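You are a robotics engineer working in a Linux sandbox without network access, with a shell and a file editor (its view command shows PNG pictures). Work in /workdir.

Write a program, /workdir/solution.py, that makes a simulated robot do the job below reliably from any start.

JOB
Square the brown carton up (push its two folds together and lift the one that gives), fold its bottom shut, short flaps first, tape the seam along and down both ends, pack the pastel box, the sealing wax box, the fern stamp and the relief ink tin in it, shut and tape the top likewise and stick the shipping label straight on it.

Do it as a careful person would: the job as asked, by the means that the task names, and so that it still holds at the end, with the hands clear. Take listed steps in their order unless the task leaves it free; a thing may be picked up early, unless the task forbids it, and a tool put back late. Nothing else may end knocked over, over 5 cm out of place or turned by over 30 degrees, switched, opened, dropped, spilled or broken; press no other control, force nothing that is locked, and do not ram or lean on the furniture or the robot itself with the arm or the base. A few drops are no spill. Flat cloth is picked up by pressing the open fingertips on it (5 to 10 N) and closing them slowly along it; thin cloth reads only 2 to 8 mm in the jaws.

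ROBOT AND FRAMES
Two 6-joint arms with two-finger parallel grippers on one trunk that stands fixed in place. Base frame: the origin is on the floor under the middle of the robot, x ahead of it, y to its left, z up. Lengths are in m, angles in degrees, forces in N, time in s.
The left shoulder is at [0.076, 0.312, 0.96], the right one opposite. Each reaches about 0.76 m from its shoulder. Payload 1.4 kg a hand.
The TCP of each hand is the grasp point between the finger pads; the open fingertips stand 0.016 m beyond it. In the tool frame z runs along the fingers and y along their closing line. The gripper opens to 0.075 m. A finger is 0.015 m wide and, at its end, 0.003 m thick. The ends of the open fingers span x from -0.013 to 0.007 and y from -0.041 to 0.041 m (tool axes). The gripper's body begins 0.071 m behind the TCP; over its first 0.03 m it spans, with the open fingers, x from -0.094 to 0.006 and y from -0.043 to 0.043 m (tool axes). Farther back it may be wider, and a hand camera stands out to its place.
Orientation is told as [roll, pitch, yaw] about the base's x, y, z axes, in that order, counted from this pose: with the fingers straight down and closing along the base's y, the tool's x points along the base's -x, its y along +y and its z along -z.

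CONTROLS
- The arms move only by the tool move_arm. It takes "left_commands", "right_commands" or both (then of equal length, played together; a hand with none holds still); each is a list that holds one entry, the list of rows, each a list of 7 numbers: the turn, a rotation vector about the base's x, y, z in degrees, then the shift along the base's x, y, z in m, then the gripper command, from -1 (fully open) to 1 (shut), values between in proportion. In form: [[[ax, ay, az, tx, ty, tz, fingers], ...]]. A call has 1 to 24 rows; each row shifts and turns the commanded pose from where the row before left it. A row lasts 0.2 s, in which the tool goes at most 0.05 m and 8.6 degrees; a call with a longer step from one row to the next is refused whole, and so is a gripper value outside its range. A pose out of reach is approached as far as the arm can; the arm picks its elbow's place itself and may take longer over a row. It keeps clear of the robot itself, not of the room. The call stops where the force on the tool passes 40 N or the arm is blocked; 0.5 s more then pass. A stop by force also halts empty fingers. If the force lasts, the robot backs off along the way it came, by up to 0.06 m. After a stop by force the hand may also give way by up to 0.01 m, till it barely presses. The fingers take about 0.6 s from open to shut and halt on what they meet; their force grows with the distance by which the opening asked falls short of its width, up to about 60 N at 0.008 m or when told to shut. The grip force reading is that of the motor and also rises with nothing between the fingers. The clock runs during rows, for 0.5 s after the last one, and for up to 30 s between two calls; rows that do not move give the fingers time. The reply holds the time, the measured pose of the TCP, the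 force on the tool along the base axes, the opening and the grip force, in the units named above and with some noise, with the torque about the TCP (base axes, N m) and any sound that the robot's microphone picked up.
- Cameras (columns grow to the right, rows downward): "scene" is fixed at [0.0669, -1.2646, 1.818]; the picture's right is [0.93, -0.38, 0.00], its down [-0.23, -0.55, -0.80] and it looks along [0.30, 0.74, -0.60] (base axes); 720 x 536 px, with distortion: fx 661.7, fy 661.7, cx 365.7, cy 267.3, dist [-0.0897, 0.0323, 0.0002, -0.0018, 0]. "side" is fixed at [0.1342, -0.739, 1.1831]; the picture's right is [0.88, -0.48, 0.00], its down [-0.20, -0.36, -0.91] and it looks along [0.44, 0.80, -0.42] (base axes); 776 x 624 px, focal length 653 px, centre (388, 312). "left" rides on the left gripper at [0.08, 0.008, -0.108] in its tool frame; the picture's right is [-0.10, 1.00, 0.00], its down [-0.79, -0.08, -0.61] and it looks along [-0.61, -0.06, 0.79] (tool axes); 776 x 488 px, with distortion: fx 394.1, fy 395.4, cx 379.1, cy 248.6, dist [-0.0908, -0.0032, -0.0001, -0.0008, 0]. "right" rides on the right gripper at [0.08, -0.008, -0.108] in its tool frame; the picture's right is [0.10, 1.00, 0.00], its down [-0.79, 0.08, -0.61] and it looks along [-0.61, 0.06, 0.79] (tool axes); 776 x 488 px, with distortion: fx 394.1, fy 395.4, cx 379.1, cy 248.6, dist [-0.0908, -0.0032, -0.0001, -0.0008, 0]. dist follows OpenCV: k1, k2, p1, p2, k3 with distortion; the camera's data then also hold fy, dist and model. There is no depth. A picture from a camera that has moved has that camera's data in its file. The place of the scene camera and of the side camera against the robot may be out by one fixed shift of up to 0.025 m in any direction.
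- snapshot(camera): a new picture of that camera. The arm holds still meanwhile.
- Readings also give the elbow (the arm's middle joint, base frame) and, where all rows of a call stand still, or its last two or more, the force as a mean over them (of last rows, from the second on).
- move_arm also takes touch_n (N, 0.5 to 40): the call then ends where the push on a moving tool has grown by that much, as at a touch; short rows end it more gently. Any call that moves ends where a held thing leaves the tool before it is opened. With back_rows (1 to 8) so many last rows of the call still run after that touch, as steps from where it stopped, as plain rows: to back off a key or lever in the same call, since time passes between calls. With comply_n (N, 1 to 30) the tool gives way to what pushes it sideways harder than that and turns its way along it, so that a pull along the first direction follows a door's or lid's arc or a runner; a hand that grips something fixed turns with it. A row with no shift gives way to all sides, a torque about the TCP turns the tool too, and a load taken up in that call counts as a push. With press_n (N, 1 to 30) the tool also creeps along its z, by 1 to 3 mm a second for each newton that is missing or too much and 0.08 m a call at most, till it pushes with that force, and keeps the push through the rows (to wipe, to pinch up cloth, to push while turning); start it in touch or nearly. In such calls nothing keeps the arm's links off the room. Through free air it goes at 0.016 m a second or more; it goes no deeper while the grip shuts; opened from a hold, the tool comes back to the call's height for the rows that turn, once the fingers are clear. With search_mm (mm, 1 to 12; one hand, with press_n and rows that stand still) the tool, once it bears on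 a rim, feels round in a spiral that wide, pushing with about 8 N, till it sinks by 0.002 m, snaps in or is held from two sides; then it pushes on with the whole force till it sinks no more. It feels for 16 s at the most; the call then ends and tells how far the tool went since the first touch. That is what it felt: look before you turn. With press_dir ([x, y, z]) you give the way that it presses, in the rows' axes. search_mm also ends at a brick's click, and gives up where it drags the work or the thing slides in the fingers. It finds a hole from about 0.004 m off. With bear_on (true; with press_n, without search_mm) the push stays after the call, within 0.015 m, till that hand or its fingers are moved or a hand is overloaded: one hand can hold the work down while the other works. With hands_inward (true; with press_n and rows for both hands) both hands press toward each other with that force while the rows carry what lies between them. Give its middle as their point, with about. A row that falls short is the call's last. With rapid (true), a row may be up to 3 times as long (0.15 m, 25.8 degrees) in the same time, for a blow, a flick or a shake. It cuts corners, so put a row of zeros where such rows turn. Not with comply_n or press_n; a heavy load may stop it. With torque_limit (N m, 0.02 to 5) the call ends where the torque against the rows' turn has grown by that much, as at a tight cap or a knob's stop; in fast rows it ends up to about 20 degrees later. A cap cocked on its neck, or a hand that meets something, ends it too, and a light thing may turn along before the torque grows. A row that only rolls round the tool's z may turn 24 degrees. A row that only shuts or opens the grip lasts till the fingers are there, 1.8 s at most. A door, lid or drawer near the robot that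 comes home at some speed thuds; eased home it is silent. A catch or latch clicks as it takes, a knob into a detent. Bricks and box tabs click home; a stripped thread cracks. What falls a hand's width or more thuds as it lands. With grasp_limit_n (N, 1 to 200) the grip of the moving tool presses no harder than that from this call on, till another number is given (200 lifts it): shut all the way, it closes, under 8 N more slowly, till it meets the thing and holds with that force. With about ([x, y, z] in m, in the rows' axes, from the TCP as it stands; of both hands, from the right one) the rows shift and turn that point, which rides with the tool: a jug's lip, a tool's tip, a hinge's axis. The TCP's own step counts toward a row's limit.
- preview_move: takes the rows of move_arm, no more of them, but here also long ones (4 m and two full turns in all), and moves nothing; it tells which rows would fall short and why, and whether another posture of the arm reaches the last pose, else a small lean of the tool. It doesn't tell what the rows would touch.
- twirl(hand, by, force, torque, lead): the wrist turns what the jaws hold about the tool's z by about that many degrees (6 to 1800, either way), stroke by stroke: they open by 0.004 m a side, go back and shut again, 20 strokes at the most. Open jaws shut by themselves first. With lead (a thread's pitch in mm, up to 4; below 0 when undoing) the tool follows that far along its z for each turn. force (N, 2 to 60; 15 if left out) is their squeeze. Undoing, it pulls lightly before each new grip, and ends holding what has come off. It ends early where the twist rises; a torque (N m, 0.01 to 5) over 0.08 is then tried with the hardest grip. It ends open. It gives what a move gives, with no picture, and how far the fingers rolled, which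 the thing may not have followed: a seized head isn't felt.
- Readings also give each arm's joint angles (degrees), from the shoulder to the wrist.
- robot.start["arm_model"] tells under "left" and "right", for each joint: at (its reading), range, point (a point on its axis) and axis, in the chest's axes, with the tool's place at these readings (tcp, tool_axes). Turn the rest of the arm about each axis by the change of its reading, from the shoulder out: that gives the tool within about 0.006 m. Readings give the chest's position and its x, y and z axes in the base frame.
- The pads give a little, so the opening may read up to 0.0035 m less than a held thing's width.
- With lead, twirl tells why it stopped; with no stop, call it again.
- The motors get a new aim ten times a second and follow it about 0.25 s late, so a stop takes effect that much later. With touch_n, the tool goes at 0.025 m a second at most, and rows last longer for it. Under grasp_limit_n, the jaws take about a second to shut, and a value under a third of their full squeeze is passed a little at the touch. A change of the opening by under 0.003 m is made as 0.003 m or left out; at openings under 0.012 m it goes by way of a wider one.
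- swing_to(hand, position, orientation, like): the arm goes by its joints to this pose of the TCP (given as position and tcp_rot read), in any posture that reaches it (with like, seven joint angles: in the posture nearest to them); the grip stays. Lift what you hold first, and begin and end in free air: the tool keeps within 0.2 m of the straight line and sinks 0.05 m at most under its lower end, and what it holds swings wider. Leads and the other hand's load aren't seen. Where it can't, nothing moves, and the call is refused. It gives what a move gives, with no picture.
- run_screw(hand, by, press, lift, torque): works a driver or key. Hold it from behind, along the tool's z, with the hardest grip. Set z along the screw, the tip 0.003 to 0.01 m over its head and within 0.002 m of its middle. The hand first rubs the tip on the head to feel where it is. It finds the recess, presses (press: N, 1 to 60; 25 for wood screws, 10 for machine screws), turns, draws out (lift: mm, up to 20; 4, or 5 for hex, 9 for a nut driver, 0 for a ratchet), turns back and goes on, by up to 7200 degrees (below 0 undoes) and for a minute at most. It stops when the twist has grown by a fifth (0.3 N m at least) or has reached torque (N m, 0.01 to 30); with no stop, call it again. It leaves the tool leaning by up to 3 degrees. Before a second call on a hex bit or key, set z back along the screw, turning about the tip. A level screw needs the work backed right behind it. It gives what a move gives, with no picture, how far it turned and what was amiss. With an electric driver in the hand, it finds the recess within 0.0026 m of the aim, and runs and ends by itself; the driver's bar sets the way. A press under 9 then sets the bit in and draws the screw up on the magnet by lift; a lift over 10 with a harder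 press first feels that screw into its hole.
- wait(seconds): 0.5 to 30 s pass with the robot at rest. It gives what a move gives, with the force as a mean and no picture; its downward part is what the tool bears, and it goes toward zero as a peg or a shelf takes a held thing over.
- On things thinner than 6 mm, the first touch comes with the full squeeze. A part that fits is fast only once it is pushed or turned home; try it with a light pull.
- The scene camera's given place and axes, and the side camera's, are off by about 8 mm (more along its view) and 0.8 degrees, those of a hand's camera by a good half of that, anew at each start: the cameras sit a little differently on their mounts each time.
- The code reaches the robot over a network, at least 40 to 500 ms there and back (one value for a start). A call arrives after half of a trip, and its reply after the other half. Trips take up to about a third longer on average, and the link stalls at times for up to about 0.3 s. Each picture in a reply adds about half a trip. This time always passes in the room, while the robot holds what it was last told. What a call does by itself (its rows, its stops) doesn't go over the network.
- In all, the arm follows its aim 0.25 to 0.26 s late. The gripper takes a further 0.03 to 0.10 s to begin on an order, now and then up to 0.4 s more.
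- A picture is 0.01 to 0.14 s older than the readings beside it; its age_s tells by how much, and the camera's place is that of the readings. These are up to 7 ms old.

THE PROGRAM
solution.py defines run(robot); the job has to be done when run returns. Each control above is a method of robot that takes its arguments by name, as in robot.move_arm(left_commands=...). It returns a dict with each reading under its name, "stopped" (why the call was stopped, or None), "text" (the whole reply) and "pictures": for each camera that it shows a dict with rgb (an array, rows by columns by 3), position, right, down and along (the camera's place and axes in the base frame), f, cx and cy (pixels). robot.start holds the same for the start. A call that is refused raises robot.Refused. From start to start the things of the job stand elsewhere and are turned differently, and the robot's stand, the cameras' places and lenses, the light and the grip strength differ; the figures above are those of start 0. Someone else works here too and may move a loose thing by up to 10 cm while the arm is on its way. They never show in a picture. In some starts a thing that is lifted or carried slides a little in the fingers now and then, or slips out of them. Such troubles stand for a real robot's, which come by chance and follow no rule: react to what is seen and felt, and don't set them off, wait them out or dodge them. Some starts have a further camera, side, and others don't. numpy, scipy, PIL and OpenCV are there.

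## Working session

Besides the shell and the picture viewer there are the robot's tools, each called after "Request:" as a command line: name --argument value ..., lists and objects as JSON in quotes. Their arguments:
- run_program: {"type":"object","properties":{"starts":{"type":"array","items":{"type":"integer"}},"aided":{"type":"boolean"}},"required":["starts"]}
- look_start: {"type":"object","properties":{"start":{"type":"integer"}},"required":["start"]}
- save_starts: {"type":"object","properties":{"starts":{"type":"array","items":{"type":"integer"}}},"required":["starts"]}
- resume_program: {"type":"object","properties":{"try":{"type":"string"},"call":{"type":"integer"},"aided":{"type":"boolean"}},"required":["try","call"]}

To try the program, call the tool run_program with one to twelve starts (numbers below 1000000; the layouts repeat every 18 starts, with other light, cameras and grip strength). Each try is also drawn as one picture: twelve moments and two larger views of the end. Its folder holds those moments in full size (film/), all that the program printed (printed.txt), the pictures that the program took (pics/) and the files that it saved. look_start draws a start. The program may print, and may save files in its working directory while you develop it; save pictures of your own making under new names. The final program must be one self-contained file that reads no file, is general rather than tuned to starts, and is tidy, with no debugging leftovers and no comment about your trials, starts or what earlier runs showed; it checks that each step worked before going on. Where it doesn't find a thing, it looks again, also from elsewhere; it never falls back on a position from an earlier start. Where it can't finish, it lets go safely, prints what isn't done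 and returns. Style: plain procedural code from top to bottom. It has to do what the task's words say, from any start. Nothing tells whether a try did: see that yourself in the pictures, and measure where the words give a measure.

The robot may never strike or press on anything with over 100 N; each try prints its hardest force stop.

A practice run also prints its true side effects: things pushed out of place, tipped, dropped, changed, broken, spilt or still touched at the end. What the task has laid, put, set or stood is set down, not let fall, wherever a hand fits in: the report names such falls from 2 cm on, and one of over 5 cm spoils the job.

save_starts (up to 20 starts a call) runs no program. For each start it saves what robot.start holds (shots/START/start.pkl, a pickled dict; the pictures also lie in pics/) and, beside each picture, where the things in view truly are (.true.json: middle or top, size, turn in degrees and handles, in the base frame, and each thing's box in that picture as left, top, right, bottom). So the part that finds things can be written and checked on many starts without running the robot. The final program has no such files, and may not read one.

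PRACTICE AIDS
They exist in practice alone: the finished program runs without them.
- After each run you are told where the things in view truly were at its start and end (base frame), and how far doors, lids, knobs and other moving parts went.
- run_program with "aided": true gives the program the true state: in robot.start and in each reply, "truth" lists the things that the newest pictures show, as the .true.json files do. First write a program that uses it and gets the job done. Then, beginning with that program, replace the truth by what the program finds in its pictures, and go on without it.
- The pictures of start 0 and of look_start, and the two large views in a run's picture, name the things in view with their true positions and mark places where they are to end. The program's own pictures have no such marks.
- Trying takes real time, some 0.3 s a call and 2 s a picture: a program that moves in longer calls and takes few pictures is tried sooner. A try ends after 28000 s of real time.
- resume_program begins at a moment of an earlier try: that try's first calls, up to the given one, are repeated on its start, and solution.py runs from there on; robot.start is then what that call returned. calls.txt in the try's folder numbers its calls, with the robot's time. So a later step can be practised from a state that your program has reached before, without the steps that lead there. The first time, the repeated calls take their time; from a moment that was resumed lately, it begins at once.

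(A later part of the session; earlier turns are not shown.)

```bash
cd /workdir/dev; cat lib1.py; cat m2.py
```

```text
import numpy as np, cv2, copy, pickle, os, sys, time
from scipy.spatial.transform import Rotation as Ro
np.set_printoptions(precision=3, suppress=True, linewidth=170)
X,Y,Z=np.eye(3)
R0 = np.diag([-1., 1., -1.])
STIFF=np.array([80,80,80,10,10,10.]); LAG=np.array([0.25,0.85,0.5,0.62,0.52,0.4])
LOW=np.array([-148,-88,2,-88,2,-118.]); HIGH=np.array([173,118,175,88,178,118.])
def rpy(r): return Ro.from_euler('xyz', r, degrees=True).as_matrix() @ R0
def torpy(R): return Ro.from_matrix(R @ R0).as_euler('xyz', degrees=True)
def rv(v): return cv2.Rodrigues(np.radians(np.asarray(v,float)))[0]
def torv(R): return Ro.from_matrix(R).as_rotvec(degrees=True)
def unit(v): v=np.asarray(v,float); return v/np.linalg.norm(v)
def sind(a): return np.sin(np.radians(a))
def cosd(a): return np.cos(np.radians(a))
def axes(z, x=None, y=None):
    z=unit(z)
    if x is not None:
        x=unit(np.asarray(x,float)-z*np.dot(x,z)); return np.c_[x,np.cross(z,x),z]
    y=unit(np.asarray(y,float)-z*np.dot(y,z)); return np.c_[np.cross(y,z),y,z]
def ik(hand, p, R):
    s = 1 if hand=='right' else -1
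    W = p - 0.1664*R[:,2] - 0.044*R[:,0] - np.array([0.06, -0.3*s, 0.96])
    az = np.arctan2(W[1], W[0])
    e = np.array([np.cos(az), np.sin(az), 0]); n = np.array([-e[1], e[0], 0])
    z = R[:,2]
    sw = np.arcsin(np.clip(z@n,-1,1))
    pitch = np.arctan2(-z[2], z@e)
    u = np.cos(pitch)*e - np.sin(pitch)*Z
    dn = -np.sin(pitch)*e - np.cos(pitch)*Z
    roll = np.arctan2(R[:,1]@-dn, R[:,0]@dn)
    V = W - 0.074*u - 0.02*e
    r, h = V@e, V[2]; d = np.hypot(r,h); a, b = 0.264, np.hypot(.245,.06)
    c = (d*d-a*a-b*b)/(2*a*b)
    el = np.arccos(np.clip(c,-1,1))
    q2 = np.arctan2(r,h) - np.arctan2(b*np.sin(el), a+b*np.cos(el))
    q3 = el + np.arctan2(.06,.245)
    q4 = pitch - q2 - (q3-np.pi/2)
    return np.degrees([s*az, q2, q3, q4, np.pi/2 - s*sw, s*roll])
def chain(hand,q):
    s = 1 if hand=='right' else -1
    p=np.array([0.06,-0.3*s,0.96]); R=np.eye(3); P=[]; A=[]
    for ax,ang,link in ((s*Z,q[0],[.02,0,0]),(Y,q[1],[0,0,.264]),(Y,q[2]-90,[.245,0,.06]),(Y,q[3],[.074,0,0]),(-s*Z,q[4]-90,[0,0,0]),(s*X,q[5],[.1664,0,-.044])):
        P.append(p); A.append(R@ax); R=R@rv(ax*ang); p=p+R@link
    return p, R@np.array([[0,0,1],[0,1,0],[-1,0,0.]]), np.array(P), np.array(A)
def fk(hand,q): return chain(hand,q)[:2]
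def torque(hand,q,F,at):
    p,R,P,A=chain(hand,q); return np.cross(A,p+R@at-P)@F
def margin(q): return min((q-LOW).min(),(HIGH-q).min(),(q[2]-44)*0.7)
class G: pass
g=G()
def log(*a): print(*a,file=g.logf,flush=True)
def begin(robot):
    g.robot=robot; g.r=robot.start; g.cmd={}; g.want={}; g.grip={}; g.load={}; g.trim={}; g.way={}; g.q={}; g.hist=[]; g.seen={}; g.m={}; g.logf=open('log.txt','w'); g.n=0
    g.no=int(os.getcwd().split('start')[-1].split('_')[0])
    for h in ('left','right'):
        g.cmd[h]=meas(h); g.want[h]=(*meas(h),np.zeros(3)); g.grip[h]=max(-1.,1-2*g.r[h+'_grip_width']/0.075); g.load[h]=(0,np.zeros(3),np.zeros(3)); g.trim[h]=np.zeros(6); g.way[h]=np.zeros(6); g.q[h]=joints(h)
    if g.r['t']>0:
        import glob
        for f in sorted(glob.glob(f'/workdir/runs/*_start{g.no}/hist.pkl'),reverse=True):
            try: H=pickle.load(open(f,'rb'))
            except Exception: continue
            m=[e for e in H if abs(e[0]['t']-g.r['t'])<0.35 and all(np.abs(np.array(e[0][h+'_position'])-g.r[h+'_position']).max()<0.002 for h in g.cmd)]
            if m:
                e=m[0]; g.cmd=dict(e[1]); g.load=dict(e[2])
                if len(e)>3: g.__dict__.update(e[3])
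                log('resumed',f,e[0]['t'],g.r['t']); break
        else: log('NO MATCH')
def meas(h): return np.array(g.r[h+'_position']), rpy(g.r[h+'_tcp_rot'])
def joints(h): return np.delete(g.r[h+'_joint angles'],2)
def aim(h,p,R,F):
    q=ik(h,p,R); w,com,tipp=g.load[h]
    g.way[h]=np.clip(g.way[h]+(q-g.q[h])/0.12,-1,1); g.trim[h]*=np.exp(-np.abs(q-g.q[h]).max()/15); g.q[h]=q
    q=q+np.degrees((torque(h,q,w*Z,com)+torque(h,q,F,tipp))/STIFF)+g.trim[h]+LAG*g.way[h]
    if margin(q)<3: g.warn.append((h,np.round(q)))
    return fk(h,q)
def show(h,tag=''):
    p,R=meas(h); c,C,F=g.want[h]
    log(f"{tag} #{g.n} {h[0]} p={p} e={np.round((p-c)*1000)} {np.round(torv(R@C.T),1)} F={np.round(g.r[h+'_wrist_force'])} q={np.round(joints(h))} w={g.r[h+'_grip_width']}"+(f" STOP {g.r['stopped']}" if g.r['stopped'] else ''))
def send(poses,grips,**kw):
    """poses: hand -> list of commanded poses"""
    n=len(next(iter(poses.values()))); rows={h:[] for h in poses}
    last={h:g.cmd[h] for h in poses}
    for i in range(n):
        D={h:(torv(poses[h][i][1]@last[h][1].T),poses[h][i][0]-last[h][0]) for h in poses}
        k=max(1,*[int(np.ceil(max(np.linalg.norm(d[0])/8.4,np.linalg.norm(d[1])/0.048))) for d in D.values()])
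        for h in poses:
            rows[h]+=[[float(x) for x in (*(D[h][0]/k),*(D[h][1]/k),grips[h])]]*k; last[h]=poses[h][i]
    for i in range(0,len(rows[h]),24):
        g.r=g.robot.move_arm(**{h+'_commands':[rows[h][i:i+24]] for h in rows},**kw); g.n+=1
        extra=[l for l in g.r['text'].split('\n') if not l.startswith(('t:','left_','right_','chest','left joints allow','right joints allow'))]
        extra=[l[:150] for l in extra if not l.startswith('stops so far')]
        if extra: log('   TEXT',extra)
        if g.r['stopped']: break
    for h in poses:
        g.grip[h]=grips[h]; g.cmd[h]=meas(h) if g.r['stopped'] else last[h]
    g.hist.append(({k:v for k,v in g.r.items() if k not in('pictures','text')},dict(g.cmd),dict(g.load),copy.deepcopy({k:v for k,v in g.__dict__.items() if k in('want','grip','trim','way','q','n','m','seen','th')})))
    pickle.dump(g.hist,open('hist.pkl','wb'))
def go(left=None,right=None,step=0.04,turn=7.,pad=0,joint=False,grip={},n=1,**kw):
    """target: (p,R[,F]) or list of them"""
    T={h:(t if isinstance(t,list) else [t]) for h,t in (('left',left),('right',right)) if t is not None}
    for h in grip: T.setdefault(h,[g.want[h]]*max([1]+[len(t) for t in T.values()]))
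    poses={h:[] for h in T}; g.warn=[]
    for i in range(len(next(iter(T.values())))):
        E={}; k=n
        for h in T:
            t=T[h][i]; w=g.want[h]
            E[h]=(w[0] if t[0] is None else np.array(t[0],float), w[1] if t[1] is None else t[1], np.array(t[2],float) if len(t)>2 else np.zeros(3))
            k=max(k,int(np.ceil(max(np.linalg.norm(torv(E[h][1]@w[1].T))/turn,np.linalg.norm(E[h][0]-w[0])/step)-1e-6)))
        for h in T:
            w=g.want[h]; e=E[h]; d=torv(e[1]@w[1].T); qa,qb=ik(h,*w[:2]),ik(h,*e[:2])
            for s in np.arange(1,k+1)/k:
                p,R=fk(h,qa+s*(qb-qa)) if joint else (w[0]+s*(e[0]-w[0]),rv(d*s)@w[1])
                poses[h].append(aim(h,p,R,w[2]+s*(e[2]-w[2])))
            g.want[h]=e
    for h in T: poses[h]+=[poses[h][-1]]*pad
    if g.warn:
        w=min(g.warn,key=lambda w:margin(w[1])); log('   WARN',w)
        if margin(w[1])<-3: raise Fail('reach')
    send(poses,{h:grip.get(h,g.grip[h]) for h in T},**kw)
    log(f"t{g.r['t']:.1f} "+' '.join(brief(h) for h in T))
    if g.r['stopped'] and not kw: raise Fail(g.r['stopped'])
class Fail(Exception): pass
def ints(v): return ','.join(str(int(round(x))) for x in v)
def brief(h):
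    p,R=meas(h); c,C,F=g.want[h]; w=g.r[h+'_grip_width']
    return f"{h[0].upper()} {ints(p*1000)} e{ints((p-c)*1000)}/{np.linalg.norm(torv(R@C.T)):.0f} F{ints(force(h))}"+(f' w{w*1000:.1f}' if 0<w<0.07 else '')
def settle(*hands,tol=0.0015,tries=3):
    for _ in range(tries):
        off=[h for h in hands if np.linalg.norm(meas(h)[0]-g.want[h][0])>tol]
        if not off: return
        for h in off:
            e=g.q[h]-ik(h,*meas(h)); same=e*g.way[h]>0; big=np.abs(e)>0.1
            g.trim[h]+=np.where(big,np.where(same,e,0.5*e),0); g.way[h]=np.where(big,np.sign(e),g.way[h])
        go(**{h:g.want[h] for h in off})
def T(name):
    for t in g.r.get('truth',[]): g.seen[t['name']]=t
    return g.seen.get(name)
def angles():
    s=' '.join(sorted(f"{''.join(w[0] for w in t['name'].split()[2:])}={t['now']:.0f}" for t in g.r.get('truth',[]) if 'now' in t))
    c=T('brown carton'); log('      ',s,c['centre'],c['yaw'],c['tilt'])
def snap(*cams):
    for c in cams:
        s=g.robot.snapshot(camera=c); g.r={**g.r,'truth':s.get('truth',[])}; g.n+=1; T('')
def tip(p,R): return np.array(p)-0.016*R[:,2]
def look(eye,target,off=24,roll=0):
    d=unit(np.array(target,float)-eye); y=unit(np.cross(Z,d)); y=rv(d*roll)@y; z=rv(y*off)@d; R=axes(z,y=y)
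    return np.array(eye)-R@[0.08,0,-0.108],R
def best(h,cands,need=12):
    sc=[min(margin(ik(h,*c[:2])),need) for c in cands]; return cands[int(np.argmax(sc))]
from scipy.optimize import least_squares
def parts(th):
    """name -> (wall middle, along, outward) in the carton's frame (origin: middle of the front wall's inner face; x=u, y=v, z=n)"""
    e=np.array([cosd(th),0,sind(th)]); m=np.array([-sind(th),0,cosd(th)])
    return {'front':(0*X,X,-Z),'right':(0.105*X+0.07*e,e,-m),'back':(0.14*e,-X,Z),'left':(-0.105*X+0.07*e,-e,m)}
def state():
    tr=[t for t in g.r.get('truth',[]) if t['name'].startswith('brown carton') and 'centre' in t]
    w=[t['now'] if 'back' not in t['name'] else 180-t['now'] for t in tr if t['name'].endswith('wall')]
    th=np.mean(w) if w else g.th; g.th=th; W=parts(th); L=[]; M=[]; g.fl={}
    for t in tr:
        k=t['name'].split()[2:] or ['front','wall']; c,a,o=W[k[0]]; c=c+0.00175*o
        if k[1]=='wall':
            L.append(c); M.append(t['centre'])
            if 'axis' in t: L.append(c-0.1*Y); M.append(np.array(t['centre'])+0.1*np.array(t['axis']))
        else:
            s=Y if k[1]=='top' else -Y; p=c+s*(0.0507 if k[0] in('front','back') else 0.0467); g.fl[k[0][0]+k[1][0]]=t['now']
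            L+=[p,p+0.0356*(s*cosd(t['now'])-o*sind(t['now']))]; M+=[t['pivot'],t['centre']]
    L=np.array(L); M=np.array(M); R=Ro.align_vectors(M-M.mean(0),L-L.mean(0))[0].as_matrix()
    return M.mean(0)-R@L.mean(0),R,th
def angles():
    o,R,th=state(); log('     ',f'th={th:.0f}',' '.join(f'{k}={a:.0f}' for k,a in sorted(g.fl.items()) if abs(a)>1.5),'c',ints(1000*(o+R@[0.07*cosd(th),0,0.07*sind(th)])),'u',ints(100*R[:,0]),'v',ints(100*R[:,1]))
def carton():
    o,R,th=state(); u=unit(R[:,0]*[1,1,0]); o[2]=0.72
    return o-0.105*u,o+0.105*u,u,np.cross(Z,u)
def hull(w=0,dense=False):
    P=[]; zs=(-0.068,-0.055,-0.04,-0.02,0.016)
    for z in (np.arange(0.016,-0.06,-0.003) if dense else (0.016,0.008,0,-0.01,-0.02,-0.03,-0.04,-0.048,-0.055,-0.068)):
        x0=np.interp(z,zs,(-0.094,-0.094,-0.065,-0.038,-0.008)); t=np.interp(z,zs,(0.027,0.027,0.02,0.011,0.003))
        for s in (-1,1):
            for x in np.linspace(x0,0.007,2+int(-x0/0.02)): P+=[(x,s*w/2,z),(x,s*(w/2+t*(1 if x>-0.03 else 0.6)),z)]
    if dense: return np.array(P)
    P+=[(x,y,z) for x in (-0.094,-0.06,-0.03,0.006) for y in (-0.043,-0.02,0.02,0.043) for z in (-0.071,-0.101)]
    P+=[(-0.044+0.031*cosd(a),0.031*sind(a),z) for a in range(0,360,45) for z in (-0.125,-0.15,-0.175,-0.2)]
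    P+=[(0.085+a,y,-0.113+b) for a,b in ((0.016,0),(-0.016,0),(0,0.016),(0,-0.016)) for y in (-0.03,0,0.03)]+[(x,0,-0.118) for x in (0,0.025,0.05)]
    return np.array(P)
def force(h):
    """force that the hand exerts at its working point, from the joints' give"""
    q=joints(h); w,com,at=g.load[h]; p,R,P,A=chain(h,q); J=np.cross(A,p+R@at-P)
    tau=np.radians(ik(h,*g.cmd[h])-q-LAG*g.way[h]*0.7)*STIFF-torque(h,q,w*Z,com); W=1/(np.radians(LAG)*STIFF)
    return np.linalg.lstsq(J*W[:,None],tau*W,rcond=None)[0]
def sdf(P,c,R,half):
    d=np.abs((P-c)@R)-half; return np.linalg.norm(np.maximum(d,0),axis=-1)+np.minimum(d.max(-1),0)
def panels(o,R,th=90,fl={}):
    out={}
    for k,(c,a,n) in parts(th).items():
        c=c+0.00175*n; L=0.105 if k in('front','back') else 0.07; h=0.0507 if L>0.1 else 0.0467
        out[k]=(o+R@c,R@np.c_[a,Y,n],np.array([L,h,0.00175]))
        for e,s in (('t',Y),('b',-Y)):
            an=fl.get(k[0]+e,0); r=s*cosd(an)-n*sind(an)
            out[k[0]+e]=(o+R@(c+s*h+0.0356*r),R@np.c_[a,r,np.cross(a,r)],np.array([L-0.0035,0.0356,0.00175]))
    return out
def run(robot):
    begin(robot)
    for h in g.load:
        if not g.load[h][0]: g.load[h]=(0,np.zeros(3),np.array([0,0,0.014]))
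    try: main()
    except Fail as e: log('FAIL',e); snap('scene')
def arc(B,u,th,r=0.14): return B+r*cosd(th)*u+(0.0035+r*sind(th))*Z
def square():
    A,B,u,v=carton()
    RR=axes(-Z*cosd(30)-u*sind(30)+0.1*v,y=-u)
    RL=axes(-Z*cosd(20)+v*sind(20)+0.15*u,y=v)
    E=A+0.105*u-0.121*v
    pl=tip(E-0.015*v,RL); pr=tip(B+0.16*u-0.09*v,RR)
    go(left=[(pl+0.14*Z,RL),(pl+0.025*Z,RL)],right=[(pr+0.14*Z,RR),(pr+0.025*Z,RR)],grip={'left':1,'right':1})
    go(left=(pl-0.002*Z,RL),right=(pr-0.003*Z,RR),step=0.006)
    dl=meas('left')[0][2]-pl[2]; dr=meas('right')[0][2]-pr[2]; pl=pl+dl*Z; log(dl,dr)
    go(left=(pl+0.006*Z,RL),right=(pr+(dr+0.02)*Z,RR)); settle('left')
    for d in (0.006,0.012,0.018,0.025):
        go(left=(pl+0.006*Z+d*v,RL),step=0.003); settle('left')
    go(left=(pl-0.002*Z+0.027*v,RL),step=0.002); angles(); log('height',meas('left')[0][2]-pl[2])
    pl=meas('left')[0]
    go(left=(pl-0.006*Z,RL,-10*Z),n=5)
    A,B,u,v=carton(); B=B-0.104*v+dr*Z
    go(right=(tip(B+0.15*u+0.002*Z,RR),RR),step=0.006); settle('right')
    go(right=(tip(B+0.13*u+0.001*Z,RR),RR),step=0.004)
    go(right=(tip(B+0.13*u+0.001*Z,RR),RR,-3*u),n=4)
    E=pl+0.016*RL[:,2]; R1=RL; R2=RR
    def C(th):
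        R=rv(-u*np.clip(th-60,0,40)*0.4)@R2; return tip(arc(B,u,th,0.135)-np.interp(th,(120,150),(0.008,-0.002))*Z,R),R
    for ths in ((6,),(14,24),(40,60,80),(95,110,125)):
        RL=rv(u*min(16,ths[0]*0.7))@R1; pl=tip(E,RL)
        go(right=[(*C(th),-(3 if th<30 else 1)*u) for th in ths],left=[(pl-0.006*Z,RL,-10*Z)]*len(ths),step=0.008); angles()
    go(left=[(pl+0.005*Z-0.005*v,RL),(pl+0.04*Z-0.07*v-0.05*u,RL)],step=0.02); angles()
    for th in (140,152):
        go(right=(*C(th),-2*Z),step=0.008); angles()
    go(right=[C(th) for th in (135,120,105,90,75)],step=0.015); angles()
    go(right=(g.want['right'][0]+0.04*Z,g.want['right'][1]),step=0.02); angles()
def box():
    o,R,th=state(); return o+R@[0.07*cosd(th),0,0.07*sind(th)],R,th
def both(f): return dict(left=f(1),right=f(-1))
def standup(c1,psi1):
    o,R,th=state(); c=box()[0]; u=unit(R[:,0]*[1,1,0]); psi0=np.degrees(np.arctan2(u[0],-u[1]))
    def at(k,lift=0,back=0):
        u=rv(Z*(psi0+(psi1-psi0)*min(1,1.5*k)))@-Y; R=rv(-u*90*k)@np.c_[u,np.cross(Z,u),Z]
        m=c+(c1-c)*k; m[2]=0.72+0.122*sind(90*k)+0.0735*cosd(90*k)+lift
        slack=s0*max(0,1-k*4)-s1*max(0,k*4-3); Rt=rv(-X*slack)@axes(Y*cosd(a)+X*sind(a),y=Z)
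        return m+R@(np.array([0.07*cosd(th)+x,-0.122+0.016,0.0718])-back*(Y+0.7*X)),R@Rt
    C=[]
    for a in (20,30,40,50,60,68):
      for x in (-0.04,-0.02,0.0):
        for s0 in (0,6,12,18):
          for s1 in (0,6,12):
            C.append((min(8,*[margin(ik('left',*p)) for p in (at(0,0,0.055),at(0),at(0.5,0.012),at(0.75,0.012),at(1,0.012),at(1,0,0.05))])-0.2*(s0+s1)-abs(a-40)*0.02,a,x,s0,s1))
    log(max(C)); _,a,x,s0,s1=max(C)
    go(right=(np.array([0.34,-0.34,0.98]),rpy([0,-20,0])),grip={'right':1},joint=True)
    go(left=at(0,0,0.055),grip={'left':-0.3},joint=True); settle('left',tol=0.003)
    go(left=at(0),step=0.015); angles()
    go(grip={'left':1},n=4); angles()
    if g.r['left_grip_width']<0.0003: log('empty?')
    for ks in ((0.1,0.2,0.33),(0.5,0.66),(0.8,0.9,1)):
        go(left=[at(k,0.012) for k in ks],step=0.025,turn=6); angles()
    go(left=at(1,-0.002),step=0.005); angles()
    go(grip={'left':-0.3},n=4); angles()
    go(left=at(1,0,0.05)); angles()
def upright():
    c,R,th=box(); up=R[:,1]*np.sign(R[2,1]); a=unit(-R[:,0]*[1,1,0]); a=a*np.sign(a[1])
    return c,a,np.cross(a,Z),th
def fit(h,f,cands,obst,w=0,need=0.012):
    """f(*cand) -> list of poses; best candidate by reach and clearance"""
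    H=hull(w); H=H[H[:,2]<-0.015]; out=[]
    for c in cands:
        ps=f(*c); m=min(margin(ik(h,*p[:2])) for p in ps)
        if m<0: out.append((m-100,m,0,c)); continue
        cl=min(sdf(p[0]+H@p[1].T,*b).min() for p,B in zip(ps,obst if isinstance(obst[0],list) else [obst]*len(ps)) for b in B)
        out.append((min(m,10)+min(cl,need)*1000+0.01*m+10*cl,m,cl,c))
    o=max(out); log('  fit',h,f'{o[1]:.0f} {o[2]*1000:.0f}',o[3]); return o[3]
def leaning(az,lean,roll):
    """tool pointing toward azimuth az, lean from the vertical; roll 0: camera underneath"""
    return rv(Z*az)@rv(-Y*lean)@R0@rv(-Z*roll)
import itertools
from scipy.spatial import cKDTree
def fold(kind,angs,M,end='b',shorts=80,far='right',dry=None):
    c,a,f,th=upright() if dry is None else dry; Rc=np.c_[-a,-Z if end=='b' else Z,f if end=='b' else -f]; o=c-0.07*Rc[:,2]; P={}
    w=0.045 if kind=='short' else 0; DENSE=hull(w,True)-[0,0,0.016]; psi=np.degrees(np.arctan2(f[1],f[0]))
    out={1:a,-1:-a} if kind=='short' else {1:-f,-1:f} if far=='right' else {1:f,-1:-f}
    half,hc=(0.1068,0.0467) if kind=='short' else (0.0718,0.0507); rad=0.053
    def push(s,ang,gap=0,up=0,F=0):
        r=Z*cosd(ang)-out[s]*sind(ang); n=out[s]*cosd(ang)+Z*sind(ang); az,l0,l1,roll=P[s]; R=leaning(az+psi,np.interp(ang,(45,140),(l0,l1)),roll)
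        d=DENSE@R.T; off=0.00175-(d[(d@r<0.0712-rad)&(d@r>-rad)]@n).min()
        return tip(c+hc*Z+half*out[s]+rad*r+(off+gap)*n+up*Z,R),R,-F*n
    top=max(angs); probe=(0,45,90,top)
    for s,h in ((1,'left'),(-1,'right')):
        def F(*k):
            P[s]=k; return [push(s,0,0.02,0.02)]+[push(s,an) for an in probe]
        def B(an):
            fl=dict(l=an,r=an) if kind=='short' else dict(l=shorts,r=shorts,f=an,b=an)
            return [b for k,b in panels(o,Rc,90,{k+end:v for k,v in fl.items()}).items() if k[0] not in 'lr' or len(k)>2 or kind=='long']+[(c+0.1*Z-s*0.11*a,np.c_[a,f,Z],np.array([0.1,0.2,0.3]))]
        if kind=='short': C=[(-s*90,l,m,0) for l in (35,45,55) for m in (25,30,35,40)]
        else: C=[(-s*az,l,l,r) for az in ((50,60,70) if out[s]@f<0 else (80,90,100)) for l in (40,50,60) for r in range(-90,91,30)]
        P[s]=fit(h,F,C,[B(an) for an in (0,)+probe],w)
    if dry: return
    go(**both(lambda s:[push(s,0,0.02,0.03),push(s,0,0.012)]),grip={'left':1-w/0.0375,'right':1-w/0.0375},joint=True); settle('left','right',tol=0.003); angles()
    last=0
    for an,m in zip(angs,M):
        k=max(1,int(abs(an-last)/10))
        go(**both(lambda s:[push(s,x,F=m*min(1,x/20)/rad) for x in np.linspace(last,an,k+1)[1:]]),step=0.008,n=2); angles(); last=an
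        if abs(g.th-90)>25: raise Fail('sheared')
        if an==top: snap('side')
    go(**both(lambda s:push(s,last,0.01,0.03)),step=0.02); angles()
    go(**both(lambda s:push(s,45,0.02,0.05)),step=0.02)
def main():
    square()
    standup(np.array([0.458,-0.05,0]),-3)
    fold('short',(10,20,40,60,80,100,120,100,80,55,90,120,120,120,120,120,100,80,55,100,140,115,90,70),(.4,.45,.45,.45,.45,.45,.45,.25,.1,0,.3,.45,.45,.45,.45,.45,.25,.1,0,.3,.45,.25,.1,0))
    fold('long',(10,20,40,60,80,90,100,80,60,45),(.4,.45,.5,.5,.5,.5,.5,.25,.1,0))
    snap('scene')
```

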